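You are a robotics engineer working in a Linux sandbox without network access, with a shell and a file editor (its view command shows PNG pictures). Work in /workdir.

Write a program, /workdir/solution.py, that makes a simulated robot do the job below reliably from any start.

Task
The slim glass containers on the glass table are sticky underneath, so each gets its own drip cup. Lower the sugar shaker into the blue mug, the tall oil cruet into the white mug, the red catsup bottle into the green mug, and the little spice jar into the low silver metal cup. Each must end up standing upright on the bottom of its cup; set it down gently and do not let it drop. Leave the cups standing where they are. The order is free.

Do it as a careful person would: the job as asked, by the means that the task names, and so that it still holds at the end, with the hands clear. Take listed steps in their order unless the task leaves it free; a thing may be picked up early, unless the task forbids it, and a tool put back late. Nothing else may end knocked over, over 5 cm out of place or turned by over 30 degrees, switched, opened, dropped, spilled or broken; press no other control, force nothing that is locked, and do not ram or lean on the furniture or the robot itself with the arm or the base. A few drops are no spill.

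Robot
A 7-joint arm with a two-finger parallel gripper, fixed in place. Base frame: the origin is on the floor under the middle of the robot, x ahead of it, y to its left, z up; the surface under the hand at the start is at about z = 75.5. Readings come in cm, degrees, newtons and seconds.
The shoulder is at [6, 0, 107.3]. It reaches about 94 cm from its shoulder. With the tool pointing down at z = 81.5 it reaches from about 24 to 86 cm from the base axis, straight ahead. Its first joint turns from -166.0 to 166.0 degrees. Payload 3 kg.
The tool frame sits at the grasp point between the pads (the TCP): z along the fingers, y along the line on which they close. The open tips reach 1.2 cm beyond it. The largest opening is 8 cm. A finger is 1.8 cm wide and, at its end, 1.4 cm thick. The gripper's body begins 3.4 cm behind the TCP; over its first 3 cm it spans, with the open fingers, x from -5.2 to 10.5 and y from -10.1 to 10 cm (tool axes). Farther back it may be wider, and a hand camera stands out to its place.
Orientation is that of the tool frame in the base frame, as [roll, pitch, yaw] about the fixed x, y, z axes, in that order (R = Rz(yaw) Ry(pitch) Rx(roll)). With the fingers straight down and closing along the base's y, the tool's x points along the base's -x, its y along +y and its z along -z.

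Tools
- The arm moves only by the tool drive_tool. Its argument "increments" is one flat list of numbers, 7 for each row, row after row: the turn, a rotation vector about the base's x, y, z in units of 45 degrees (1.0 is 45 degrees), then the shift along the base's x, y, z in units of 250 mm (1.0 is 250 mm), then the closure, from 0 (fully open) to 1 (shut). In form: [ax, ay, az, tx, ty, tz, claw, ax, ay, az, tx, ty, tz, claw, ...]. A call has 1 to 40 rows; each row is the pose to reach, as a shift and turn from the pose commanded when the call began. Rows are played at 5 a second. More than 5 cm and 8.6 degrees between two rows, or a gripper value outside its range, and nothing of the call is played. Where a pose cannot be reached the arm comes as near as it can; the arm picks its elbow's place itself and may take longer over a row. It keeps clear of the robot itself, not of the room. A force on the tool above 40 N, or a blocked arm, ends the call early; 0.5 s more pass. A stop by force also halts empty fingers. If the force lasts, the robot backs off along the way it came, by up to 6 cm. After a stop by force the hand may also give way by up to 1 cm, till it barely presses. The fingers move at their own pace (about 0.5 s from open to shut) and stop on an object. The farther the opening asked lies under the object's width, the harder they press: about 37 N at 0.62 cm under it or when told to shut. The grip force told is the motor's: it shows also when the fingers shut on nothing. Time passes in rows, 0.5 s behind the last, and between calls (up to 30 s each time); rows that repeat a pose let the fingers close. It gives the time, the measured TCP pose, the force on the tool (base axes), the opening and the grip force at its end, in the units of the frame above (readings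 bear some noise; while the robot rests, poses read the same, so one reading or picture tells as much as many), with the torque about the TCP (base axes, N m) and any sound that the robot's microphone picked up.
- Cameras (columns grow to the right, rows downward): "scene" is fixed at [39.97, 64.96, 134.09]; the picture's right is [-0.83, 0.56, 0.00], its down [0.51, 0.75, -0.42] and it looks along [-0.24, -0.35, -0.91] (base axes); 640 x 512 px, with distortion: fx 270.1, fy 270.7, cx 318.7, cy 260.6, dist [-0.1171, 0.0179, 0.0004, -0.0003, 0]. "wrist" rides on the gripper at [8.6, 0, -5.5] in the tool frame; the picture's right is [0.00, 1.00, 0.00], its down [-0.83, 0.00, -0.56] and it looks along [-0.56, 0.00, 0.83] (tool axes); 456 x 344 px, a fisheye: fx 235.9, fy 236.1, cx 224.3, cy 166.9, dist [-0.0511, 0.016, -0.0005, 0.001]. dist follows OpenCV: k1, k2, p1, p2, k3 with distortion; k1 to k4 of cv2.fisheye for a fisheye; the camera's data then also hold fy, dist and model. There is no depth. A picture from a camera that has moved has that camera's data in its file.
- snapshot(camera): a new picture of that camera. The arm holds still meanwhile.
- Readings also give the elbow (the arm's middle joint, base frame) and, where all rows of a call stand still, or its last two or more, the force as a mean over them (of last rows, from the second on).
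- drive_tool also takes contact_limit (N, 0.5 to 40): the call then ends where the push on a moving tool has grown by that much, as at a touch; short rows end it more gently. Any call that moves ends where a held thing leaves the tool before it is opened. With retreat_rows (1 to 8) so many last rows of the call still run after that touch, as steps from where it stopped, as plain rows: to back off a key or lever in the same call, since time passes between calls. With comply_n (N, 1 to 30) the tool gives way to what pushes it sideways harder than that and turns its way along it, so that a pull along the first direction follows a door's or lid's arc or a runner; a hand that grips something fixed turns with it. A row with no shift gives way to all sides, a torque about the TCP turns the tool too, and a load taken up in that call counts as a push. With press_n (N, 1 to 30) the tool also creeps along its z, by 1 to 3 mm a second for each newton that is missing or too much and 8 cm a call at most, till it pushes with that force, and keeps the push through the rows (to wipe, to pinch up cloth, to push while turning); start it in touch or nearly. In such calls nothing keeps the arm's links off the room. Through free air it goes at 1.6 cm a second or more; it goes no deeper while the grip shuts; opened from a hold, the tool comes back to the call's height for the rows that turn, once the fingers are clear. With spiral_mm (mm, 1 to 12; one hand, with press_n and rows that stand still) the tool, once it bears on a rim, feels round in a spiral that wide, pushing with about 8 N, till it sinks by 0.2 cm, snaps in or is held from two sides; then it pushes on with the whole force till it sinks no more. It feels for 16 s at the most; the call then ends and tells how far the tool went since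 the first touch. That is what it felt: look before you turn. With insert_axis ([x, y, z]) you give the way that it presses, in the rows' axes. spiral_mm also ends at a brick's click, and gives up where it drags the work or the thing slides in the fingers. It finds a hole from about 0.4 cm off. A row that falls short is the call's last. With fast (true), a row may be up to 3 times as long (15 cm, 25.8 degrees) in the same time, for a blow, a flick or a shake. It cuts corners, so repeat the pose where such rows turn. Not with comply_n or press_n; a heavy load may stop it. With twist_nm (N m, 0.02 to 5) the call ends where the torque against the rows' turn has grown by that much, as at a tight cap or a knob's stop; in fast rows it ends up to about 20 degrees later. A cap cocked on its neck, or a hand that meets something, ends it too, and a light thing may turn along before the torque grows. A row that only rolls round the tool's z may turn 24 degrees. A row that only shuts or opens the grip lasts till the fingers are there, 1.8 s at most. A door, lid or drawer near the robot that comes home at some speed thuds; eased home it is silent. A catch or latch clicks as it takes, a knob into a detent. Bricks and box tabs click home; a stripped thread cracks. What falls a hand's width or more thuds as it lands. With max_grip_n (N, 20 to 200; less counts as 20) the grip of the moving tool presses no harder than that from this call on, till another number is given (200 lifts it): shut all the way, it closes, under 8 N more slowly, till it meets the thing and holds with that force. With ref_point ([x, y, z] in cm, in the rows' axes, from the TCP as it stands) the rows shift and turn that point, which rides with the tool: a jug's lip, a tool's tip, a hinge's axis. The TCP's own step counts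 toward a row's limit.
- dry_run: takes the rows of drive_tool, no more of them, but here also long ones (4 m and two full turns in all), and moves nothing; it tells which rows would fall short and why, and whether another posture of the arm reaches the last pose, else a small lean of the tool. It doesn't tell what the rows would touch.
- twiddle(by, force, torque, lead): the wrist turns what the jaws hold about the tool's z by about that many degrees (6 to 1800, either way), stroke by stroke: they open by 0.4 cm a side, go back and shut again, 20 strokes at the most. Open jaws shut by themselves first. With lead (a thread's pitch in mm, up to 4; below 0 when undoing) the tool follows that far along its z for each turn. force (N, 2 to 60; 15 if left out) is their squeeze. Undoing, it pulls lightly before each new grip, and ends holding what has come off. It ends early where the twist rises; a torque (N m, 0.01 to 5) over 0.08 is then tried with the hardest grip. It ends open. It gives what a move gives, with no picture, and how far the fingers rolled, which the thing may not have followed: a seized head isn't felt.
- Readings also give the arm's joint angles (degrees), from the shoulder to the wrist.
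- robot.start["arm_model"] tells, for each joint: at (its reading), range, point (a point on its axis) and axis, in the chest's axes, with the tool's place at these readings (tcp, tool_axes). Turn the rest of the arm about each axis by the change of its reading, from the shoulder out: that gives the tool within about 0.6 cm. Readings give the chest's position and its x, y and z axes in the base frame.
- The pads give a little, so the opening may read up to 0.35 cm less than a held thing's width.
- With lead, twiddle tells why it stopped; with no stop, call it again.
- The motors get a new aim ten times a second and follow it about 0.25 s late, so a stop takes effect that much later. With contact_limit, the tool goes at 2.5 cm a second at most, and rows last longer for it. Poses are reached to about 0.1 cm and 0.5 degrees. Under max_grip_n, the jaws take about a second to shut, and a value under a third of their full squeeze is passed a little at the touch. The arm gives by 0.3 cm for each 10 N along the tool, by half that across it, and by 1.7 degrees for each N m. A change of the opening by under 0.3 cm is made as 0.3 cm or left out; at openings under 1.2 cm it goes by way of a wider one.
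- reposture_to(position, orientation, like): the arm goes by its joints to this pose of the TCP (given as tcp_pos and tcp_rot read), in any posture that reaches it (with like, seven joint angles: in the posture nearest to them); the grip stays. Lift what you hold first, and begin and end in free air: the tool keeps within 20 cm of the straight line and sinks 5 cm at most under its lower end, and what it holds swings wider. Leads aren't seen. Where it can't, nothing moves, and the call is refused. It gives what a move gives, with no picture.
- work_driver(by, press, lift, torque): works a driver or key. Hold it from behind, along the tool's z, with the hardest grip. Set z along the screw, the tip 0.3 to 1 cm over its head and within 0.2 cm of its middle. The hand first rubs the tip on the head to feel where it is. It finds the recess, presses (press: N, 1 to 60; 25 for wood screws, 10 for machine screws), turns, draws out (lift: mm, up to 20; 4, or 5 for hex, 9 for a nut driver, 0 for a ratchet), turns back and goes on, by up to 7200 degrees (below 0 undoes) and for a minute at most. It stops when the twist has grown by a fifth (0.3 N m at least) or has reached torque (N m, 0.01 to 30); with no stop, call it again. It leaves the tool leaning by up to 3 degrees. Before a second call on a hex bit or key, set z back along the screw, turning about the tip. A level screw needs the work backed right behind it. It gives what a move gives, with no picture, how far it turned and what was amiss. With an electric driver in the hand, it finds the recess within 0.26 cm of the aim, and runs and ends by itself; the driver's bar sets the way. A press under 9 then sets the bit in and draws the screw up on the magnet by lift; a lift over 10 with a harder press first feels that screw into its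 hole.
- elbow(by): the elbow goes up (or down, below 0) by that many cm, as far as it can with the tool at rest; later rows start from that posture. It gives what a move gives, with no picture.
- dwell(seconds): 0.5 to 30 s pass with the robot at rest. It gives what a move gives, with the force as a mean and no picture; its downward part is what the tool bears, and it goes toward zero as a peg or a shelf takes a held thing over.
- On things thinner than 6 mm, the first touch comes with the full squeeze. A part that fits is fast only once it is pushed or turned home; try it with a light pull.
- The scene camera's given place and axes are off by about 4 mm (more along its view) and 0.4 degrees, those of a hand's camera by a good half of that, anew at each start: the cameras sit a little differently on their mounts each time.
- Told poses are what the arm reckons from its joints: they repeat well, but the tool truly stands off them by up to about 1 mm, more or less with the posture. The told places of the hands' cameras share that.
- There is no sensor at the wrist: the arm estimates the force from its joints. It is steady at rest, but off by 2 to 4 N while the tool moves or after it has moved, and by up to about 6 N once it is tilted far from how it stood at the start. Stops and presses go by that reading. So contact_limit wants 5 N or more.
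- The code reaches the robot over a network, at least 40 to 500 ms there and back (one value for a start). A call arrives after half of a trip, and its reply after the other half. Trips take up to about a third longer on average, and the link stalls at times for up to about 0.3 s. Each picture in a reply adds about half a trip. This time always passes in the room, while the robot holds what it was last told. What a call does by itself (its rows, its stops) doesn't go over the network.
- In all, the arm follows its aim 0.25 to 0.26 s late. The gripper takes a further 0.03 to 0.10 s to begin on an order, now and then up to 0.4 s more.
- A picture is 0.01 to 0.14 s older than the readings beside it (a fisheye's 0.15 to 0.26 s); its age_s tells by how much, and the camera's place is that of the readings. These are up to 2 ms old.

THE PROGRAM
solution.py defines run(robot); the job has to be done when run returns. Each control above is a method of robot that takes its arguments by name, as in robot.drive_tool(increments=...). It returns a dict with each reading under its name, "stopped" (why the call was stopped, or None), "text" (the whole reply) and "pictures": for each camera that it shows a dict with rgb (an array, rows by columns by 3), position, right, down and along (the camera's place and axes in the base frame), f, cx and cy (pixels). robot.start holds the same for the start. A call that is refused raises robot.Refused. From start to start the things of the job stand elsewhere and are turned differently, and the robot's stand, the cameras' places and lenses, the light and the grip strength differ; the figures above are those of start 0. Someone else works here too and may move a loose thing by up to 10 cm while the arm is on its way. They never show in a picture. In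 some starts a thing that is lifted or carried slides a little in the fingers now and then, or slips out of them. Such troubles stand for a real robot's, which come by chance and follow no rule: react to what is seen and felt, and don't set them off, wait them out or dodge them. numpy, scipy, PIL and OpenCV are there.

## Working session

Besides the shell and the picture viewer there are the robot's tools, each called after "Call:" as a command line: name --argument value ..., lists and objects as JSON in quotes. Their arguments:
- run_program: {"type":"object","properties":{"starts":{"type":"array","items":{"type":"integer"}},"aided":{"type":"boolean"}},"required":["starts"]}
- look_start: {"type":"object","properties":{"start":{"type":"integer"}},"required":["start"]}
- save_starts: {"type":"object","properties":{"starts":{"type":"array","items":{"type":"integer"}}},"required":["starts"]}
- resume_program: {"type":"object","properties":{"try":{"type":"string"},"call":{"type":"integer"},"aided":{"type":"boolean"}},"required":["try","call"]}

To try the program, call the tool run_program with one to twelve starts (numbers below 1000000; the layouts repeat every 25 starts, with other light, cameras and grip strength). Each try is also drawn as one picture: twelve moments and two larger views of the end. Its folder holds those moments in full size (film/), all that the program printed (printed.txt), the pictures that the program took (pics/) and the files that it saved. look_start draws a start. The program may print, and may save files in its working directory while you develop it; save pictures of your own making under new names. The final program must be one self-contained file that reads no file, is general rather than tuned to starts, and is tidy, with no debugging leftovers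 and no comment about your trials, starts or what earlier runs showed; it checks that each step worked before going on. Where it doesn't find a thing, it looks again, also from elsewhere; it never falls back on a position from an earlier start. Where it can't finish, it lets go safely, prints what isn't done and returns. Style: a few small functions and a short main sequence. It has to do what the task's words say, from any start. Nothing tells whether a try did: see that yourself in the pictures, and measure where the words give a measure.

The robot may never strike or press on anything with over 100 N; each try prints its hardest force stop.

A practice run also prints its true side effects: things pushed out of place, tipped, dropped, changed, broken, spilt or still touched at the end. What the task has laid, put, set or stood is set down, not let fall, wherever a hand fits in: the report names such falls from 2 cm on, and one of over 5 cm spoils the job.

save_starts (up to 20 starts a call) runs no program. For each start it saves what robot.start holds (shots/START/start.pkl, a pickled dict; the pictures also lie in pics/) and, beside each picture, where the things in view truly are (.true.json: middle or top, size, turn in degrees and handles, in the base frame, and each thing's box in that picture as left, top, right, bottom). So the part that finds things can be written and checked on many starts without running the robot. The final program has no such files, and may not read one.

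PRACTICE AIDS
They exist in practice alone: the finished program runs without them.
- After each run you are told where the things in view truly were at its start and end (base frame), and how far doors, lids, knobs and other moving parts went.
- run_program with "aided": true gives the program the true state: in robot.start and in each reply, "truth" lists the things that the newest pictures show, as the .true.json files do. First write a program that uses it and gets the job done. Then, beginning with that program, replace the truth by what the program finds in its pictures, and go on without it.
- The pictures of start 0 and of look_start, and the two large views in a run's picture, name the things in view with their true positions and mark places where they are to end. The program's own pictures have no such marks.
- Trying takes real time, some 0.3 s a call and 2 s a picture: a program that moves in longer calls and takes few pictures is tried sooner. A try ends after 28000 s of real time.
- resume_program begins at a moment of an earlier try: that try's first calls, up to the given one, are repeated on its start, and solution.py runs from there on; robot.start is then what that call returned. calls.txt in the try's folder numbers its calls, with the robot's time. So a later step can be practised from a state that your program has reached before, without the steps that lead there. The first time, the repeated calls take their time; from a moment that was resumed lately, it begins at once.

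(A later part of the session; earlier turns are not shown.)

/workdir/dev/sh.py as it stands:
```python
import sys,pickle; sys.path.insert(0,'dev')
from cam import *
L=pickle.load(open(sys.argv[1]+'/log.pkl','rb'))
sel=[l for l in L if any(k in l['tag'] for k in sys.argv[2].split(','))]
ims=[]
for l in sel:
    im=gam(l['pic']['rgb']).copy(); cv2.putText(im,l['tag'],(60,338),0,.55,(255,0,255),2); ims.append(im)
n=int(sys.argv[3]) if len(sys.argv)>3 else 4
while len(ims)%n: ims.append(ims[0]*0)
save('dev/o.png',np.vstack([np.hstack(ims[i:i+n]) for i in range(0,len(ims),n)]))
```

Call:
run_program --starts '[0,1,2,3,4,5,6,7,8,9,10,11]' --aided true

```text
start 0: the program ran to its end; ended at 202 s after 154 calls; force stops 0; side effects: none; picture: runs/014_start0/film.png
truly, at the start (base frame, cm): sugar shaker middle [56.0, 30.2, 82.2], turned 116.0 degrees; spice jar middle [14.3, 49.7, 80.5], turned 22.0 degrees; grounds cup top [46.5, 73.9, 75.9], turned 72.0 degrees; oil cruet middle [38.3, 45.3, 86.5], turned -105.0 degrees; mug top [59.9, 70.4, 76.1], turned -93.0 degrees; catsup bottle middle [25.0, 48.0, 86.1], turned -180.0 degrees; mug top [45.1, 61.8, 76.1], turned -91.0 degrees; cruet stopper middle [38.3, 45.3, 100.8], turned -105.0 degrees; shaker cap middle [56.0, 30.2, 88.5], turned 116.0 degrees; mug middle [45.1, 60.2, 80.3], turned -91.0 degrees; mug middle [56.0, 44.0, 80.3], turned -175.0 degrees; tin cup middle [46.5, 73.9, 78.5], turned 72.0 degrees; mug middle [59.8, 68.8, 80.3], turned -93.0 degrees
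truly, at the end (base frame, cm): sugar shaker middle [57.5, 44.1, 82.8], turned 126.0 degrees; spice jar middle [46.4, 74.1, 80.9], turned -178.0 degrees; oil cruet middle [59.8, 70.4, 87.1], turned -119.0 degrees; catsup bottle middle [45.1, 61.9, 87.0], turned 168.0 degrees; cruet stopper middle [59.8, 70.4, 101.4], turned -119.0 degrees; shaker cap middle [57.5, 44.1, 89.1], turned 126.0 degrees; mug middle [45.1, 60.3, 80.3], turned -91.0 degrees; tin cup middle [46.5, 73.9, 78.5], turned 71.0 degrees; mug middle [59.8, 68.8, 80.3], turned -93.0 degrees; mug middle [56.0, 44.0, 80.3], turned -175.0 degrees
solution.py:402: UserWarning: Gimbal lock detected. Setting third angle to zero since it is not possible to uniquely determine all angles.
  arm.travel(pick[0], w.obstacles()); w.look('back ' + name)
solution.py:420: UserWarning: Gimbal lock detected. Setting third angle to zero since it is not possible to uniquely determine all angles.
  arm.travel(q, w.obstacles([name]), balls, upright); w.look('vantage ' + name); print(' vant', rd(arm), held_err(arm, w, name, g))
solution.py:427: UserWarning: Gimbal lock detected. Setting third angle to zero since it is not possible to uniquely determine all angles.
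  arm.travel(put[-1], w.obstacles([name]), balls, upright); axes = tool_pose(put[-1])[1]
todo [] wall 661

start 1: the program ran to its end; ended at 235 s after 152 calls; force stops 0; side effects: none; picture: runs/014_start1/film.png
truly, at the start (base frame, cm): sugar shaker middle [38.5, 8.3, 82.2], turned 43.0 degrees; spice jar middle [23.1, 56.4, 80.5], turned -21.0 degrees; grounds cup top [75.8, 56.0, 75.9], turned -156.0 degrees; oil cruet middle [28.0, 31.7, 86.5], turned 135.0 degrees; catsup bottle middle [26.9, 41.0, 86.1], turned 135.0 degrees; mug top [42.3, 43.8, 76.1], turned -38.0 degrees; shaker cap middle [38.5, 8.3, 88.5], turned 43.0 degrees; shopping list middle [53.0, -4.9, 75.6], its own corners [[60.4, -4.8, 75.5], [49.4, 1.5, 75.5], [45.6, -5.1, 75.5], [56.6, -11.4, 75.5]], 100% lying open; mug middle [53.8, 16.5, 80.3], turned 142.0 degrees; cruet stopper middle [28.0, 31.7, 100.8], turned 135.0 degrees; quilted mat middle [79.8, 7.7, 75.7], its own corners [[83.9, 33.8, 75.8], [55.3, 2.8, 75.7], [75.5, -17.3, 75.0], [104.2, 13.6, 75.7]], 100% lying open
truly, at the end (base frame, cm): sugar shaker middle [55.1, 15.6, 82.8], turned 54.0 degrees; mug top [55.0, 15.6, 76.1], turned 142.0 degrees; spice jar middle [75.9, 55.9, 80.9], turned 40.0 degrees; oil cruet middle [64.7, 37.2, 87.1], turned 86.0 degrees; mug top [64.6, 37.2, 76.1], turned -119.0 degrees; catsup bottle middle [42.3, 43.8, 87.1], turned 124.0 degrees; mug middle [43.5, 42.9, 80.3], turned -38.0 degrees; shaker cap middle [55.1, 15.6, 89.1], turned 54.0 degrees; mug middle [63.9, 35.8, 80.3], turned -119.0 degrees; mug middle [53.8, 16.5, 80.3], turned 142.0 degrees
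todo [] wall 711

start 2: the program ran to its end; ended at 192 s after 147 calls; force stops 0; side effects: none; picture: runs/014_start2/film.png
truly, at the start (base frame, cm): sugar shaker middle [78.0, -4.6, 82.2], turned 40.0 degrees; mug top [75.8, 10.9, 76.1], turned 5.0 degrees; spice jar middle [39.6, 24.0, 80.5], turned 112.0 degrees; grounds cup top [67.0, 55.9, 75.9], turned -41.0 degrees; oil cruet middle [60.8, 4.7, 86.5], turned -43.0 degrees; mug top [81.9, 24.2, 76.1], turned 147.0 degrees; catsup bottle middle [45.0, 13.0, 86.1], turned -180.0 degrees; mug top [61.4, 20.7, 76.1], turned 112.0 degrees; cruet stopper middle [60.8, 4.7, 100.8], turned -43.0 degrees; shaker cap middle [78.0, -4.6, 88.5], turned 40.0 degrees
truly, at the end (base frame, cm): sugar shaker middle [75.8, 10.9, 82.8], turned 52.0 degrees; mug top [75.8, 10.9, 76.1], turned 5.0 degrees; spice jar middle [67.0, 56.1, 80.9], turned 166.0 degrees; oil cruet middle [81.9, 24.4, 87.1], turned -59.0 degrees; mug top [81.9, 24.2, 76.1], turned 147.0 degrees; catsup bottle middle [61.4, 20.7, 86.9], turned -180.0 degrees; mug top [61.4, 20.7, 76.1], turned 112.0 degrees; tin cup middle [67.0, 55.9, 78.5], turned -41.0 degrees; quilted mat middle [41.4, 62.4, 75.6], its own corners [[26.5, 84.8, 74.8], [25.1, 42.6, 75.6], [55.7, 40.6, 75.7], [57.0, 82.9, 75.8]], 100% lying open; iron chair middle [33.2, 57.8, 73.0], turned -90.0 degrees; quilted mat middle [76.6, 82.4, 75.7], its own corners [[63.7, 99.0, 75.7], [61.3, 69.0, 75.7], [88.6, 66.3, 75.7], [90.9, 96.3, 75.9]], 100% lying open; glass cleaner bottle middle [69.6, 90.5, 89.2], turned 28.0 degrees; cruet stopper middle [81.9, 24.4, 101.4], turned -59.0 degrees; mug middle [60.8, 22.2, 80.3], turned 112.0 degrees;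 onion middle [99.0, 63.0, 79.5], turned -40.0 degrees; mug middle [80.6, 25.1, 80.3], turned 147.0 degrees
todo [] wall 605

start 3: the program ran to its end; ended at 219 s after 144 calls; force stops 0; side effects: none; picture: runs/014_start3/film.png
truly, at the start (base frame, cm): sugar shaker middle [45.8, 40.5, 82.2], turned 31.0 degrees; spice jar middle [14.4, 61.8, 80.5], turned 87.0 degrees; grounds cup top [56.9, 60.8, 75.9], turned -2.0 degrees; oil cruet middle [37.0, 46.0, 86.5], turned -163.0 degrees; mug top [35.6, 57.4, 76.1], turned 87.0 degrees; catsup bottle middle [20.0, 48.0, 86.1], turned 180.0 degrees; mug top [26.0, 65.0, 76.1], turned 180.0 degrees; cruet stopper middle [37.0, 46.0, 100.8], turned -163.0 degrees; shaker cap middle [45.8, 40.5, 88.5], turned 31.0 degrees; mug middle [58.9, 44.1, 80.3], turned 5.0 degrees; mug middle [35.7, 58.9, 80.3], turned 87.0 degrees
truly, at the end (base frame, cm): sugar shaker middle [57.2, 44.0, 82.8], turned 25.0 degrees; spice jar middle [56.9, 60.9, 80.9], turned 84.0 degrees; grounds cup top [56.9, 60.8, 75.9], turned -2.0 degrees; oil cruet middle [35.6, 57.3, 87.1], turned -162.0 degrees; mug top [35.6, 57.4, 76.1], turned 87.0 degrees; catsup bottle middle [26.0, 65.1, 87.1], turned -156.0 degrees; shaker cap middle [57.2, 44.0, 89.1], turned 25.0 degrees; mug middle [58.9, 44.1, 80.3], turned 5.0 degrees; cruet stopper middle [35.6, 57.3, 101.4], turned -162.0 degrees; tin cup middle [56.9, 60.8, 78.5], turned -2.0 degrees; shopping list middle [71.0, 34.0, 75.6], its own corners [[76.2, 39.3, 75.5], [63.9, 36.0, 75.5], [65.9, 28.7, 75.5], [78.1, 31.9, 75.5]], 100% lying open; mug middle [35.7, 58.9, 80.3], turned 87.0 degrees; quilted mat middle [81.0, 61.9, 75.7], its own corners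 [[65.5, 83.2, 75.8], [67.1, 41.0, 75.7], [95.7, 41.1, 75.0], [94.1, 83.2, 75.7]], 100% lying open; mug middle [24.5, 65.0, 80.3], turned 180.0 degrees
todo [] wall 681

start 4: the program ran to its end; ended at 230 s after 149 calls; force stops 0; side effects: none; picture: runs/014_start4/film.png
truly, at the start (base frame, cm): sugar shaker middle [26.4, 31.5, 82.2], turned 41.0 degrees; mug top [54.7, 34.5, 76.1], turned -136.0 degrees; spice jar middle [23.2, 67.2, 80.5], turned -36.0 degrees; grounds cup top [60.8, 59.7, 75.9], turned -144.0 degrees; oil cruet middle [22.8, 46.7, 86.5], turned 93.0 degrees; mug top [51.6, 53.5, 76.1], turned -138.0 degrees; catsup bottle middle [26.9, 55.2, 86.1], turned 135.0 degrees; mug top [38.7, 62.9, 76.1], turned 130.0 degrees; cruet stopper middle [22.8, 46.7, 100.8], turned 93.0 degrees; shaker cap middle [26.4, 31.5, 88.5], turned 41.0 degrees; mug middle [37.8, 64.1, 80.3], turned 130.0 degrees; mug middle [50.5, 52.4, 80.3], turned -138.0 degrees; mug middle [53.6, 33.4, 80.3], turned -136.0 degrees
truly, at the end (base frame, cm): sugar shaker middle [54.7, 34.6, 82.8], turned 24.0 degrees; mug top [54.7, 34.5, 76.1], turned -136.0 degrees; spice jar middle [60.9, 59.8, 80.9], turned 21.0 degrees; grounds cup top [60.8, 59.7, 75.9], turned -144.0 degrees; oil cruet middle [51.7, 52.9, 87.1], turned 56.0 degrees; catsup bottle middle [38.6, 63.0, 87.0], turned 157.0 degrees; shaker cap middle [54.7, 34.6, 89.1], turned 24.0 degrees; mug middle [53.6, 33.4, 80.3], turned -136.0 degrees; cruet stopper middle [51.7, 52.9, 101.4], turned 56.0 degrees; mug middle [50.5, 52.4, 80.3], turned -138.0 degrees; tin cup middle [60.8, 59.7, 78.5], turned -144.0 degrees; shopping list middle [53.0, 9.2, 75.6], its own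 corners [[60.4, 9.3, 75.5], [49.4, 15.7, 75.5], [45.6, 9.1, 75.5], [56.6, 2.7, 75.5]], 100% lying open; quilted mat middle [79.8, 21.9, 75.7], its own corners [[83.9, 47.9, 75.8], [55.3, 17.0, 75.7], [75.5, -3.2, 75.0], [104.2, 27.7, 75.7]], 100% lying open; mug middle [37.7, 64.2, 80.3], turned 129.0 degrees
todo [] wall 753

start 5: the program ran to its end; ended at 218 s after 159 calls; force stops 0; side effects: none; picture: runs/014_start5/film.png
truly, at the start (base frame, cm): sugar shaker middle [48.5, 43.5, 82.2], turned 127.0 degrees; mug top [51.9, 54.3, 76.1], turned 62.0 degrees; spice jar middle [7.1, 63.1, 80.5], turned 75.0 degrees; grounds cup top [41.8, 76.8, 75.9], turned -111.0 degrees; oil cruet middle [28.8, 43.3, 86.5], turned 75.0 degrees; mug top [38.7, 58.2, 76.1], turned -96.0 degrees; catsup bottle middle [20.0, 53.0, 86.1], turned 180.0 degrees; mug top [21.2, 63.4, 76.1], turned -11.0 degrees; cruet stopper middle [28.8, 43.3, 100.8], turned 75.0 degrees; shaker cap middle [48.5, 43.5, 88.5], turned 127.0 degrees; mug middle [38.6, 56.6, 80.3], turned -96.0 degrees; mug middle [22.8, 63.1, 80.3], turned -11.0 degrees; mug middle [52.7, 55.6, 80.3], turned 62.0 degrees
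truly, at the end (base frame, cm): sugar shaker middle [51.9, 54.3, 82.8], turned 97.0 degrees; mug top [51.9, 54.3, 76.1], turned 62.0 degrees; spice jar middle [41.8, 76.8, 80.9], turned 167.0 degrees; grounds cup top [41.8, 76.8, 75.9], turned -111.0 degrees; oil cruet middle [38.7, 58.2, 87.1], turned 52.0 degrees; catsup bottle middle [21.2, 63.4, 87.1], turned -179.0 degrees; cruet stopper middle [38.7, 58.2, 101.4], turned 52.0 degrees; mug middle [22.7, 63.1, 80.3], turned -11.0 degrees; mug middle [38.6, 56.6, 80.3], turned -96.0 degrees; shaker cap middle [51.9, 54.3, 89.1], turned 97.0 degrees; tin cup middle [41.8, 76.8, 78.5], turned -111.0 degrees; mug middle [52.7, 55.6, 80.3], turned 62.0 degrees
todo [] wall 681

start 6: the program ran to its end; ended at 260 s after 177 calls; force stops 0; side effects: syrup is still touched; picture: runs/014_start6/film.png
truly, at the start (base frame, cm): sugar shaker middle [30.7, 40.2, 82.2], turned -14.0 degrees; spice jar middle [16.8, 79.8, 80.5], turned -113.0 degrees; grounds cup top [54.7, 70.7, 75.9], turned 58.0 degrees; oil cruet middle [13.3, 49.8, 86.5], turned 161.0 degrees; mug top [25.0, 54.9, 76.1], turned 56.0 degrees; catsup bottle middle [12.7, 62.2, 86.1], turned 135.0 degrees; shaker cap middle [30.7, 40.2, 88.5], turned -14.0 degrees; cruet stopper middle [13.3, 49.8, 100.8], turned 161.0 degrees; mug middle [50.9, 47.7, 80.3], turned 105.0 degrees; shopping list middle [38.9, 16.3, 75.6], its own corners [[46.3, 16.4, 75.5], [35.3, 22.7, 75.5], [31.5, 16.2, 75.5], [42.5, 9.8, 75.5]], 100% lying open; mug middle [25.9, 56.2, 80.3], turned 56.0 degrees; mug middle [43.5, 61.4, 80.3], turned 33.0 degrees; quilted mat middle [65.6, 29.0, 75.7], its own corners [[69.8, 55.0, 75.8], [41.1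, 24.0, 75.7], [61.4, 3.9, 75.0], [90.0, 34.8, 75.7]], 100% lying open
truly, at the end (base frame, cm): sugar shaker middle [51.3, 46.1, 82.8], turned -29.0 degrees; mug top [51.3, 46.2, 76.1], turned 105.0 degrees; spice jar middle [54.8, 70.7, 80.9], turned -40.0 degrees; grounds cup top [54.7, 70.7, 75.9], turned 58.0 degrees; oil cruet middle [24.6, 55.2, 87.1], turned 145.0 degrees; catsup bottle middle [42.6, 60.1, 96.9], turned 93.0 degrees; cruet stopper middle [24.6, 55.2, 101.4], turned 145.0 degrees; shaker cap middle [51.3, 46.1, 89.1], turned -29.0 degrees; mug middle [43.5, 61.4, 80.3], turned 33.0 degrees; mug middle [50.9, 47.7, 80.3], turned 105.0 degrees; mug middle [25.9, 56.2, 80.3], turned 56.0 degrees; tin cup middle [54.7, 70.7, 78.5], turned 58.0 degrees
truly, parts that move: glass cleaner bottle trigger turns from 0 (shut) to 20 (open) degrees: -0 at the start, -0 to -0 on the way, -0 at the end
todo ['catsup bottle'] wall 802

start 7: the program ran to its end; ended at 240 s after 145 calls; force stops 0; side effects: none; picture: runs/014_start7/film.png
truly, at the start (base frame, cm): sugar shaker middle [39.4, 18.2, 82.2], turned -31.0 degrees; spice jar middle [54.3, 64.9, 80.5], turned 112.0 degrees; grounds cup top [89.9, 18.9, 75.9], turned 15.0 degrees; oil cruet middle [67.4, 34.3, 86.5], turned -171.0 degrees; mug top [57.2, 40.3, 76.1], turned -155.0 degrees; catsup bottle middle [53.0, 55.0, 86.1], turned 90.0 degrees; mug top [70.0, 49.0, 76.1], turned 90.0 degrees; shaker cap middle [39.4, 18.2, 88.5], turned -31.0 degrees; cruet stopper middle [67.4, 34.3, 100.8], turned -171.0 degrees; mug middle [55.8, 39.7, 80.3], turned -155.0 degrees; mug middle [63.5, 17.5, 80.3], turned 156.0 degrees; shopping list middle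 [39.0, 4.0, 75.6], its own corners [[44.3, -1.1, 75.5], [41.0, 11.1, 75.5], [33.7, 9.2, 75.5], [37.0, -3.1, 75.5]], 100% lying open; mug middle [70.0, 50.6, 80.3], turned 90.0 degrees
truly, at the end (base frame, cm): sugar shaker middle [64.9, 16.8, 82.8], turned -46.0 degrees; mug top [64.9, 16.8, 76.1], turned 156.0 degrees; spice jar middle [90.0, 18.9, 80.9], turned 104.0 degrees; oil cruet middle [57.2, 40.3, 87.1], turned -156.0 degrees; catsup bottle middle [70.0, 49.0, 87.1], turned 115.0 degrees; tin cup middle [89.9, 18.9, 78.5], turned 15.0 degrees; mug middle [63.5, 17.5, 80.3], turned 156.0 degrees; onion middle [103.0, 1.0, 79.5], turned -130.0 degrees; mug middle [70.0, 50.6, 80.3], turned 90.0 degrees; cruet stopper middle [57.2, 40.3, 101.4], turned -156.0 degrees; onion middle [100.0, -9.0, 79.2], turned 160.0 degrees; mug middle [55.8, 39.7, 80.3], turned -155.0 degrees; quilted mat middle [66.9, -5.9, 75.7], its own corners [[88.3, 9.6, 75.8], [46.1, 7.9, 75.7], [46.2, -20.7, 75.0], [88.3, -19.0, 75.7]], 100% lying open; quilted mat middle [122.3, 23.5, 75.7], its own corners [[139.0, 36.4, 75.7], [109.0, 38.7, 75.7], [106.3, 11.4, 75.7], [136.3, 9.1, 75.9]], 100% lying open; potato middle [114.1, -6.1, 78.0], turned 53.0 degrees; potato middle [120.1, 1.8, 77.9], turned 53.0 degrees
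todo [] wall 731

start 8: the program ran to its end; ended at 253 s after 156 calls; force stops 0; side effects: none; picture: runs/014_start8/film.png
truly, at the start (base frame, cm): sugar shaker middle [47.6, 15.2, 82.2], turned -15.0 degrees; mug top [55.1, 29.8, 76.1], turned -21.0 degrees; spice jar middle [23.3, 55.4, 80.5], turned 92.0 degrees; grounds cup top [74.6, 50.4, 75.9], turned 22.0 degrees; oil cruet middle [35.6, 21.4, 86.5], turned 178.0 degrees; mug top [39.9, 35.9, 76.1], turned -58.0 degrees; catsup bottle middle [26.9, 41.0, 86.1], turned 135.0 degrees; mug top [43.1, 48.8, 76.1], turned 135.0 degrees; shaker cap middle [47.6, 15.2, 88.5], turned -15.0 degrees; cruet stopper middle [35.6, 21.4, 100.8], turned 178.0 degrees; shopping list middle [53.0, -4.9, 75.6], its own corners [[60.4, -4.8, 75.5], [49.4, 1.5, 75.5], [45.6, -5.1, 75.5], [56.6, -11.4, 75.5]], 100% lying open; mug middle [56.5, 29.2, 80.3], turned -21.0 degrees; mug middle [40.7, 34.6, 80.3], turned -58.0 degrees; quilted mat middle [79.8, 7.7, 75.7], its own corners [[83.9, 33.8, 75.8], [55.3, 2.8, 75.7], [75.5, -17.3, 75.0], [104.2, 13.6, 75.7]], 100% lying open
truly, at the end (base frame, cm): sugar shaker middle [55.1, 29.8, 82.8], turned 11.0 degrees; spice jar middle [74.7, 50.4, 80.9], turned 60.0 degrees; grounds cup top [74.6, 50.4, 75.9], turned 22.0 degrees; oil cruet middle [39.9, 35.8, 87.1], turned -154.0 degrees; catsup bottle middle [43.1, 48.8, 87.0], turned 143.0 degrees; shaker cap middle [55.1, 29.8, 89.1], turned 11.0 degrees; cruet stopper middle [39.9, 35.8, 101.4], turned -154.0 degrees; mug middle [56.5, 29.2, 80.3], turned -21.0 degrees; mug middle [40.7, 34.6, 80.3], turned -58.0 degrees; mug middle [42.0, 49.9, 80.3], turned 135.0 degrees; tin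 cup middle [74.6, 50.4, 78.5], turned 22.0 degrees; quilted mat middle [79.8, 7.7, 75.7], its own corners [[83.9, 33.8, 75.8], [55.3, 2.8, 75.7], [75.5, -17.3, 75.0], [104.2, 13.6, 75.7]], 100% lying open; shopping list middle [53.0, -4.9, 75.6], its own corners [[60.4, -4.8, 75.5], [49.4, 1.5, 75.5], [45.6, -5.1, 75.5], [56.6, -11.4, 75.5]], 100% lying open
todo [] wall 801

start 9: the program ran to its end; ended at 196 s after 154 calls; force stops 0; side effects: none; picture: runs/014_start9/film.png
truly, at the start (base frame, cm): sugar shaker middle [41.1, 39.2, 82.2], turned 120.0 degrees; mug top [57.6, 60.9, 76.1], turned -127.0 degrees; spice jar middle [13.8, 60.1, 80.5], turned 143.0 degrees; grounds cup top [46.3, 81.0, 75.9], turned -63.0 degrees; oil cruet middle [51.8, 38.7, 86.5], turned 20.0 degrees; mug top [38.4, 50.6, 76.1], turned 142.0 degrees; catsup bottle middle [20.0, 48.0, 86.1], turned -180.0 degrees; mug top [26.0, 65.0, 76.1], turned 180.0 degrees; shaker cap middle [41.1, 39.2, 88.5], turned 120.0 degrees; cruet stopper middle [51.8, 38.7, 100.8], turned 20.0 degrees; mug middle [37.2, 51.6, 80.3], turned 142.0 degrees; mug middle [24.4, 65.0, 80.3], turned 180.0 degrees
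truly, at the end (base frame, cm): sugar shaker middle [57.6, 60.9, 82.8], turned -168.0 degrees; spice jar middle [46.3, 81.0, 80.9], turned -166.0 degrees; grounds cup top [46.3, 81.0, 75.9], turned -63.0 degrees; oil cruet middle [38.4, 50.4, 87.1], turned 40.0 degrees; catsup bottle middle [26.0, 65.1, 87.1], turned -156.0 degrees; cruet stopper middle [38.4, 50.4, 101.4], turned 40.0 degrees; mug middle [37.2, 51.6, 80.3], turned 142.0 degrees; mug middle [24.4, 65.0, 80.3], turned 180.0 degrees; shaker cap middle [57.6, 60.9, 89.1], turned -168.0 degrees; mug middle [56.7, 59.7, 80.3], turned -127.0 degrees; tin cup middle [46.3, 81.0, 78.5], turned -63.0 degrees
todo [] wall 647

start 10: the program ran to its end; ended at 208 s after 157 calls; force stops 0; side effects: none; picture: runs/014_start10/film.png
truly, at the start (base frame, cm): sugar shaker middle [27.4, 33.5, 82.2], turned 147.0 degrees; spice jar middle [3.6, 46.7, 80.5], turned 40.0 degrees; grounds cup top [40.5, 71.3, 75.9], turned 22.0 degrees; oil cruet middle [16.5, 34.0, 86.5], turned -3.0 degrees; mug top [33.9, 48.2, 76.1], turned -130.0 degrees; catsup bottle middle [15.0, 43.0, 86.1], turned 180.0 degrees; mug top [19.4, 54.7, 76.1], turned 151.0 degrees; cruet stopper middle [16.5, 34.0, 100.8], turned -3.0 degrees; mug middle [18.1, 55.5, 80.3], turned 151.0 degrees
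truly, at the end (base frame, cm): sugar shaker middle [48.1, 48.2, 82.8], turned 143.0 degrees; spice jar middle [40.5, 71.3, 80.9], turned -17.0 degrees; oil cruet middle [33.6, 48.7, 87.1], turned -32.0 degrees; mug top [33.9, 48.2, 76.1], turned -130.0 degrees; catsup bottle middle [19.2, 54.7, 87.0], turned -180.0 degrees; mug top [19.4, 54.8, 76.1], turned 150.0 degrees; tin cup middle [40.5, 71.3, 78.5], turned 22.0 degrees; shaker cap middle [48.1, 48.2, 89.1], turned 143.0 degrees; cruet stopper middle [33.6, 48.7, 101.4], turned -32.0 degrees; mug middle [48.4, 49.7, 80.3], turned 84.0 degrees; mug middle [32.9, 47.0, 80.3], turned -130.0 degrees; mug middle [18.1, 55.5, 80.3], turned 150.0 degrees; onion middle [69.0, 93.0, 79.5], turned -40.0 degrees; quilted mat middle [76.0, 56.9, 75.7], its own corners [[60.5, 78.2, 75.8], [62.1, 36.1, 75.7], [90.7, 36.1, 75.0], [89.1, 78.2, 75.7]], 100% lying open; quilted mat middle [11.5, 92.4, 75.6], its own corners [[-3.4, 114.8, 74.8], [-4.8, 72.6, 75.6], [25.8, 70.6, 75.7], [27.1, 112.9, 75.8]], 100% lying open; onion middle [79.0, 90.0, 79.2], turned -110.0 degrees
todo [] wall 681

start 11: the program ran to its end; ended at 210 s after 148 calls; force stops 0; side effects: none; picture: runs/014_start11/film.png
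truly, at the start (base frame, cm): sugar shaker middle [31.7, 40.2, 82.2], turned 2.0 degrees; mug top [67.5, 21.4, 76.1], turned 43.0 degrees; spice jar middle [45.1, 68.9, 80.5], turned 4.0 degrees; grounds cup top [87.6, 20.8, 75.9], turned -168.0 degrees; oil cruet middle [39.9, 22.7, 86.5], turned -57.0 degrees; mug top [52.6, 40.2, 76.1], turned 71.0 degrees; catsup bottle middle [48.0, 60.0, 86.1], turned 90.0 degrees; mug top [65.0, 54.0, 76.1], turned 90.0 degrees; cruet stopper middle [39.9, 22.7, 100.8], turned -57.0 degrees; shaker cap middle [31.7, 40.2, 88.5], turned 2.0 degrees; mug middle [53.1, 41.7, 80.3], turned 71.0 degrees; mug middle [65.0, 55.6, 80.3], turned 90.0 degrees
truly, at the end (base frame, cm): sugar shaker middle [67.5, 21.4, 82.8], turned -32.0 degrees; mug top [67.5, 21.4, 76.1], turned 43.0 degrees; spice jar middle [87.6, 20.8, 80.9], turned 48.0 degrees; grounds cup top [87.6, 20.8, 75.9], turned -169.0 degrees; oil cruet middle [52.5, 40.2, 87.1], turned -32.0 degrees; mug top [52.6, 40.2, 76.1], turned 71.0 degrees; catsup bottle middle [65.0, 54.0, 87.1], turned 74.0 degrees; mug top [65.0, 54.0, 76.1], turned 90.0 degrees; tin cup middle [87.6, 20.8, 78.5], turned -169.0 degrees; shaker cap middle [67.5, 21.4, 89.1], turned -32.0 degrees; mug middle [68.6, 22.5, 80.3], turned 43.0 degrees; onion middle [98.0, 6.0, 79.5], turned -130.0 degrees; onion middle [95.0, -4.0, 79.2], turned 160.0 degrees; potato middle [109.1, -1.2, 78.0], turned 53.0 degrees; quilted mat middle [61.9, -0.9, 75.7], its own corners [[83.3, 14.6, 75.8], [41.1, 12.9, 75.7], [41.2, -15.7, 75.0], [83.3, -14.1, 75.7]], 100% lying open; potato middle [115.1, 6.8, 77.9], turned 53.0 degrees
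truly, parts that move: glass cleaner bottle trigger turns from 0 (shut) to 20 (open) degrees: -0 at the start, -0 to -0 on the way, -0 at the end
todo [] wall 658
```

```bash
cd /workdir; for d in $(ls -d runs/014_* | sort -V); do echo "--- $d $(stat -c %y $d/log.txt | cut -c12-19)"; grep -E "EVENT|FAIL|refused|posture" $d/log.txt | cut -c1-330; done
```

```text
--- runs/014_start0 00:12:27
--- runs/014_start1 00:13:14
--- runs/014_start2 00:10:05
--- runs/014_start3 00:12:47
--- runs/014_start4 00:11:21
--- runs/014_start5 00:11:23
DBG refused [ 80.4 -34.    2.7 119.    1.6  92.4  12.4] [ 90.   -38.56  -0.   122.77  -0.    92.78   0.  ] it found no way there; nothing moved
--- runs/014_start6 00:13:24
 EVENT rim 0 [-0.05  0.06  0.01] t 223.0 p [42.12, 60.49, 105.4] f [0.1, 0.5, -4.4] o 2.76 g 23.0 stopped in row 5: the force on the tool changed by as much as was asked; the commanded pose now lies on the row's line, as far along as the tool got d [ 0.18 -0.09] slid -2.20 tilt 1
 EVENT rim 1 [0.26 0.03 0.02] t 228.2 p [42.46, 60.45, 105.41] f [-0.9, 0.3, -4.8] o 2.76 g 23.7 stopped in row 5: the force on the tool changed by as much as was asked; the commanded pose now lies on the row's line, as far along as the tool got d [-0.16 -0.05] slid -2.19 tilt 1
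 EVENT rim 2 [-0.23  0.05 -0.02] t 233.8 p [41.9, 60.68, 105.37] f [0.7, 0.7, -4.7] o 2.76 g 22.7 stopped in row 5: the force on the tool changed by as much as was asked; the commanded pose now lies on the row's line, as far along as the tool got d [ 0.4  -0.28] slid -2.23 tilt 1
 EVENT rim 3 [0.17 0.29 0.06] t 239.0 p [42.45, 60.7, 105.45] f [0.2, -0.2, -5.8] o 2.76 g 23.5 stopped in row 4: the force on the tool changed by as much as was asked; the commanded pose now lies on the row's line, as far along as the tool got d [-0.15 -0.3 ] slid -2.15 tilt 1
 EVENT rim 4 [-0.17 -0.31  0.05] t 244.1 p [41.99, 60.17, 105.44] f [0.6, -1.2, -3.9] o 2.76 g 23.1 stopped in row 4: the force on the tool changed by as much as was asked; the commanded pose now lies on the row's line, as far along as the tool got d [0.31 0.23] slid -2.16 tilt 1
 EVENT rim 5 [-0.2   0.3  -0.14] t 249.3 p [42.02, 60.74, 105.25] f [-1.3, 0.3, -6.8] o 2.76 g 23.1 stopped in row 5: the force on the tool changed by as much as was asked; the commanded pose now lies on the row's line, as far along as the tool got d [ 0.28 -0.34] slid -2.35 tilt 1
 EVENT rim 6 [ 0.1  -0.31  0.04] t 254.4 p [42.34, 60.17, 105.43] f [-1.0, -0.1, -4.6] o 2.76 g 23.2 stopped in row 4: the force on the tool changed by as much as was asked; the commanded pose now lies on the row's line, as far along as the tool got d [-0.04  0.23] slid -2.17 tilt 1
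FAILED RuntimeError('rim') t: 255.4
--- runs/014_start7 00:11:00
--- runs/014_start8 00:12:09
--- runs/014_start9 00:12:11
DBG refused [ 85.9 -36.2  -0.7 120.8  -0.6  93.4  26.3] [ 90.   -38.56  -0.   122.77  -0.    92.78   0.  ] it found no way there; nothing moved
DBG posture off 1.6 [ 4.9  -0.04 -3.1   0.03 -2.1   0.02  2.3 ] [ 90.   -38.56  -0.   122.77  -0.    92.78   0.  ]
--- runs/014_start10 00:10:10
DBG refused [135.4 -10.7 -20.3 105.1  -3.7  85.  115.7] [122.48 -15.7  -16.1  106.02  -2.3   90.78  91.45] it found no way there; nothing moved
DBG refused [100.9 -30.4 -11.  114.5  -5.9  87.8  33.7] [ 90.   -38.56  -0.   122.77  -0.    92.78   0.  ] it found no way there; nothing moved
DBG posture off 7.9 [ 24.    -1.94 -14.8   -0.27 -10.2    1.22  11.7 ] [ 90.   -38.56  -0.   122.77  -0.    92.78   0.  ]
 EVENT rim 0 [-0.07 -0.02  0.  ] t 146.6 p [19.37, 54.77, 105.26] f [0.0, 0.7, -5.3] o 2.59 g 27.9 stopped in row 5: the force on the tool changed by as much as was asked; the commanded pose now lies on the row's line, as far along as the tool got d [ 0.13 -0.07] slid -2.44 tilt 1
 EVENT rim 1 [ 0.3  -0.04  0.01] t 150.9 p [19.7, 54.74, 105.27] f [0.2, 0.0, -3.0] o 2.59 g 28.3 stopped in row 5: the force on the tool changed by as much as was asked; the commanded pose now lies on the row's line, as far along as the tool got d [-0.2  -0.04] slid -2.43 tilt 1
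--- runs/014_start11 00:10:59
```

```bash
cd /workdir; for d in $(ls -d runs/014_* | sort -V); do echo "--- $d"; awk '/^==/{printf "\n %s %s l%s g%s:",$2,$3,$5,$7} /^ (lift|vant|hover)/{n=index($0," d ["); s=substr($0,n+3); gsub(/ +/," ",s); gsub(/slid /,"",s); gsub(/tilt /,"t",s); printf " %s |",s} /^ placed/{gsub(/ +/," "); printf "%s",$0}' $d/log.txt | sed 's/None//'; done
```

```text
--- runs/014_start0

 spice jar l30 g0.9: [-0.02 0.04] -0.06 t0 | [-0.04 0.1 ] 0.04 t0 | [-0.1 0.17] 0.04 t1 | placed [-0.1 0.2] 0 [75.9, 85.9] 
 oil cruet l90 g2.4: [-0.01 -0.07] 0.01 t0 | [-0.02 0.02] 0.05 t0 | [-0.17 0.14] 0.03 t1 | placed [-0.1 0. ] 0 [76.1, 98.1] 
 sugar shaker l0 g3.9: [ 0.02 -0.04] 0.05 t0 | [ 0.02 -0.03] 0.02 t0 | [ 0. -0.12] -0.01 t0 | placed [0. 0.] 0 [76.1, 89.6] 
 catsup bottle l15 g4.0: [-0.01 0.03] 0.04 t0 | [-0.09 0.06] 0.01 t0 | [-0.04 -0.04] 0.04 t0 | placed [0. 0.1] 1 [76.3, 97.6] --- runs/014_start1

 spice jar l45 g1.9: [-0.08 0.03] -0.05 t0 | [-0.02 -0.08] 0.05 t0 | [ 0. -0.08] 0.06 t1 | placed [ 0.1 -0.1] 0 [75.9, 85.9] 
 sugar shaker l15 g3.3: [ 0.02 -0.02] -0.02 t0 | [ 0.04 -0.02] -0.06 t0 | [-0.08 0.02] -0.01 t0 | placed [0.1 0. ] 0 [76.1, 89.6] 
 oil cruet l80 g4.0: [ 0.06 -0.05] 0.03 t0 | [ 0.02 -0.01] -0.00 t0 | [0.05 0.07] 0.02 t0 | placed [0.1 0. ] 0 [76.1, 98.1] 
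 catsup bottle l0 g3.9: [-0.08 -0.01] 0.07 t0 | [-0.12 0.03] 0.01 t0 | [-0.05 0. ] 0.02 t0 | placed [0. 0.] 0 [76.5, 97.8] --- runs/014_start2

 oil cruet l80 g3.1: [ 0.02 -0.02] 0.01 t0 | [0.02 0.12] 0.09 t1 | [-0.06 0.08] 0.10 t1 | placed [0. 0.2] 0 [76.1, 98.1] 
 sugar shaker l15 g3.6: [0.05 0.08] 0.09 t0 | [0.03 0.13] 0.06 t0 | [-0.03 0.13] 0.07 t0 | placed [0. 0.] 0 [76.1, 89.6] 
 catsup bottle l0 g4.0: [0.04 0.07] -0.06 t0 | [-0.03 0.03] 0.03 t0 | [0.01 0.1 ] 0.00 t0 | placed [0. 0.] 0 [76.3, 97.5] 
 spice jar l15 g1.8: [-0. -0.02] -0.01 t0 | [-0.04 0.08] 0.03 t0 | [-0.02 0.07] 0.10 t0 | placed [0. 0.2] 0 [75.9, 85.9] --- runs/014_start3

 catsup bottle l45 g3.9: [ 0.11 -0.04] -0.02 t0 | [0.1 0.02] -0.01 t0 | [0.13 0.09] 0.04 t0 | placed [0. 0.1] 0 [76.5, 97.7] 
 oil cruet l80 g3.6: [ 0.01 -0.01] -0.01 t0 | [0.04 0.07] 0.04 t0 | [0.03 0.08] -0.00 t0 | placed [ 0. -0.1] 0 [76.1, 98.1] 
 spice jar l30 g2.2: [0.01 0.05] -0.05 t0 | [ 0.02 -0. ] -0.02 t0 | [-0.01 0.07] 0.07 t0 | placed [0. 0.1] 0 [75.9, 85.9] 
 sugar shaker l0 g3.9: [ 0.03 -0.01] 0.01 t0 | [-0.03 0.01] 0.10 t0 | [0.05 0.03] 0.05 t0 | placed [-0.1 0. ] 0 [76.1, 89.6] --- runs/014_start4

 catsup bottle l0 g2.7: [ 0.02 -0. ] 0.00 t0 | [0.02 0.03] -0.01 t0 | [-0.02 0.03] 0.02 t0 | placed [-0.1 0. ] 0 [76.4, 97.6] 
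 spice jar l30 g0.2: [0.09 0.05] 0.05 t0 | [0. 0.08] 0.03 t0 | [-0.01 0.07] 0.08 t0 | placed [0.1 0.1] 0 [75.9, 85.9] 
 oil cruet l80 g4.0: [ 0.06 -0.03] -0.02 t0 | [-0.05 -0.36] 0.11 t2 | [ 0.1 -0.28] 0.08 t2 | placed [ 0.1 -0.6] 0 [76.1, 98.1] 
 sugar shaker l0 g3.3: [0.11 0.06] 0.03 t1 | [ 0.03 -0.01] -0.04 t0 | [0.16 0.07] 0.08 t1 | placed [0. 0.1] 0 [76.1, 89.6] --- runs/014_start5

 spice jar l30 g1.1: [0.11 0.02] -0.02 t0 | [-0.02 0.09] 0.03 t0 | [-0.07 0.1 ] 0.08 t0 | placed [0. 0.] 0 [75.9, 85.9] 
 sugar shaker l0 g3.1: [-0.03 0.03] -0.06 t0 | [-0.03 -0.04] 0.01 t0 | [ 0.05 -0.18] 0.00 t0 | placed [0. 0.] 0 [76.1, 89.6] 
 oil cruet l80 g3.8: [ 0.05 -0.01] 0.02 t0 | [-0.06 -0.05] 0.06 t0 | [-0.01 -0.04] 0.10 t0 | placed [0. 0.] 0 [76.1, 98.1] 
 catsup bottle l0 g4.0: [-0.01 0.07] 0.00 t0 | [0.09 0.09] 0.07 t0 | [0.16 0.02] 0.16 t0 | placed [0. 0.] 0 [76.5, 97.7] --- runs/014_start6

 sugar shaker l0 g4.0: [ 0.01 -0.1 ] 0.02 t0 | [-0.06 -0.01] 0.08 t0 | [-0.02 -0.1 ] 0.06 t0 | placed [ 0. -0.1] 0 [76.1, 89.6] 
 oil cruet l80 g4.0: [-0.01 -0. ] -0.03 t0 | [0.05 0.01] 0.02 t1 | [-0.2 0.2] 0.06 t1 | placed [-0.4 0.3] 0 [76.1, 98.1] 
 spice jar l30 g1.8: [0. 0.04] -0.04 t0 | [0.01 0.03] 0.00 t0 | [-0.03 0.03] 0.07 t0 | placed [0.1 0. ] 0 [75.9, 85.9] 
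 catsup bottle l0 g4.0: [-0.01 0.02] 0.09 t0 | [ 0.2 -0.18] 0.22 t1 | [ 0.18 -0.11] 0.19 t1 |--- runs/014_start7

 oil cruet l80 g4.0: [ 0.09 -0. ] -0.04 t0 | [ 0.12 -0.03] 0.08 t0 | [0.07 0.08] -0.01 t0 | placed [0. 0.] 0 [76.1, 98.1] 
 sugar shaker l0 g3.5: [ 0.02 -0.05] -0.02 t0 | [-0.02 -0.01] 0.01 t1 | [-0. -0.03] -0.06 t0 | placed [0. 0.] 0 [76.1, 89.6] 
 catsup bottle l15 g2.4: [0.05 0.06] -0.01 t0 | [ 0. -0.02] -0.05 t0 | [ 0.07 -0.17] 0.08 t0 | placed [0. 0.] 0 [76.5, 97.7] 
 spice jar l30 g1.9: [-0.06 0.03] 0.00 t0 | [-0.02 0.01] -0.04 t0 | [ 0.01 -0.09] -0.04 t0 | placed [0.1 0. ] 0 [75.9, 85.9] --- runs/014_start8

 catsup bottle l45 g3.9: [-0.06 0.05] -0.05 t0 | [-0.06 0.03] -0.02 t0 | [0.08 0.03] -0.03 t0 | placed [0. 0.] 0 [76.4, 97.6] 
 spice jar l30 g1.9: [-0.05 0.13] 0.00 t0 | [0.01 0.03] 0.09 t0 | [0.01 0.13] 0.09 t0 | placed [0.1 0. ] 0 [75.9, 85.9] 
 oil cruet l80 g4.0: [-0.05 0.01] 0.03 t0 | [-0.03 -0.03] 0.05 t0 | [-0.05 -0.01] -0.00 t0 | placed [ 0. -0.1] 0 [76.1, 98.1] 
 sugar shaker l0 g3.8: [-0.05 0.07] 0.08 t0 | [-0.08 0.08] 0.05 t0 | [-0.01 0.02] 0.04 t0 | placed [0. 0.] 0 [76.1, 89.6] --- runs/014_start9

 catsup bottle l45 g3.9: [-0.01 0.03] -0.01 t0 | [ 0.11 -0.04] 0.07 t0 | [ 0.12 -0. ] 0.11 t0 | placed [0. 0.1] 0 [76.5, 97.7] 
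 spice jar l60 g1.4: [0.03 0.02] 0.03 t1 | [-0.1 -0.05] 0.15 t1 | [ 0.04 -0.06] 0.20 t1 | placed [0. 0.] 0 [75.9, 85.9] 
 sugar shaker l30 g2.5: [0.03 0.05] 0.11 t1 | [-0.01 -0.01] 0.17 t1 | [ 0.12 -0.1 ] 0.18 t1 | placed [0. 0.] 0 [76.1, 89.6] 
 oil cruet l80 g4.0: [ 0.07 -0.12] -0.00 t0 | [ 0.04 -0.05] -0.02 t0 | [ 0.1 -0.08] 0.06 t0 | placed [ 0. -0.2] 0 [76.1, 98.1] --- runs/014_start10

 sugar shaker l30 g3.8: [-0.03 0.05] 0.01 t0 | [-0.02 0.02] 0.00 t0 | [-0.03 0.02] 0.16 t1 | placed [-0.1 0. ] 0 [76.1, 89.6] 
 oil cruet l80 g3.2: [-0.02 0.02] -0.04 t0 | [0.1 0.32] 0.10 t2 | [-0.21 0.24] 0.02 t2 | placed [-0.3 0.5] 0 [76.1, 98.1] 
 catsup bottle l0 g4.0: [-0.04 0.03] -0.06 t0 | [0. 0.01] 0.01 t0 | [0.15 0.04] 0.06 t1 | placed [-0.2 -0.1] 1 [76.3, 97.7] 
 spice jar l15 g1.8: [-0.02 0.07] -0.00 t0 | [-0.01 0.07] 0.05 t0 | [-0.04 0.11] 0.09 t0 | placed [0. 0.] 0 [75.9, 85.9] --- runs/014_start11

 sugar shaker l0 g4.0: [0.02 0.04] 0.04 t0 | [-0. 0.03] -0.01 t0 | [-0.05 0.06] -0.03 t0 | placed [0. 0.] 0 [76.1, 89.6] 
 catsup bottle l30 g3.1: [-0.11 -0.09] 0.02 t0 | [ 0. -0.05] -0.06 t0 | [0.05 0. ] -0.05 t0 | placed [0. 0.] 0 [76.5, 97.7] 
 oil cruet l80 g4.0: [-0. 0.] -0.00 t0 | [-0.02 -0.01] 0.07 t0 | [0.03 0.04] 0.04 t0 | placed [-0.1 0. ] 0 [76.1, 98.1] 
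 spice jar l15 g2.2: [-0.04 0.01] 0.07 t0 | [-0.04 -0.05] 0.05 t0 | [ 0.02 -0.1 ] -0.04 t0 | placed [0. 0.] 0 [75.9, 85.9] 
```

```bash
cd /workdir; python dev/sh.py runs/014_start6 survey,vantage,hover 4
```

```text
(no output)
```

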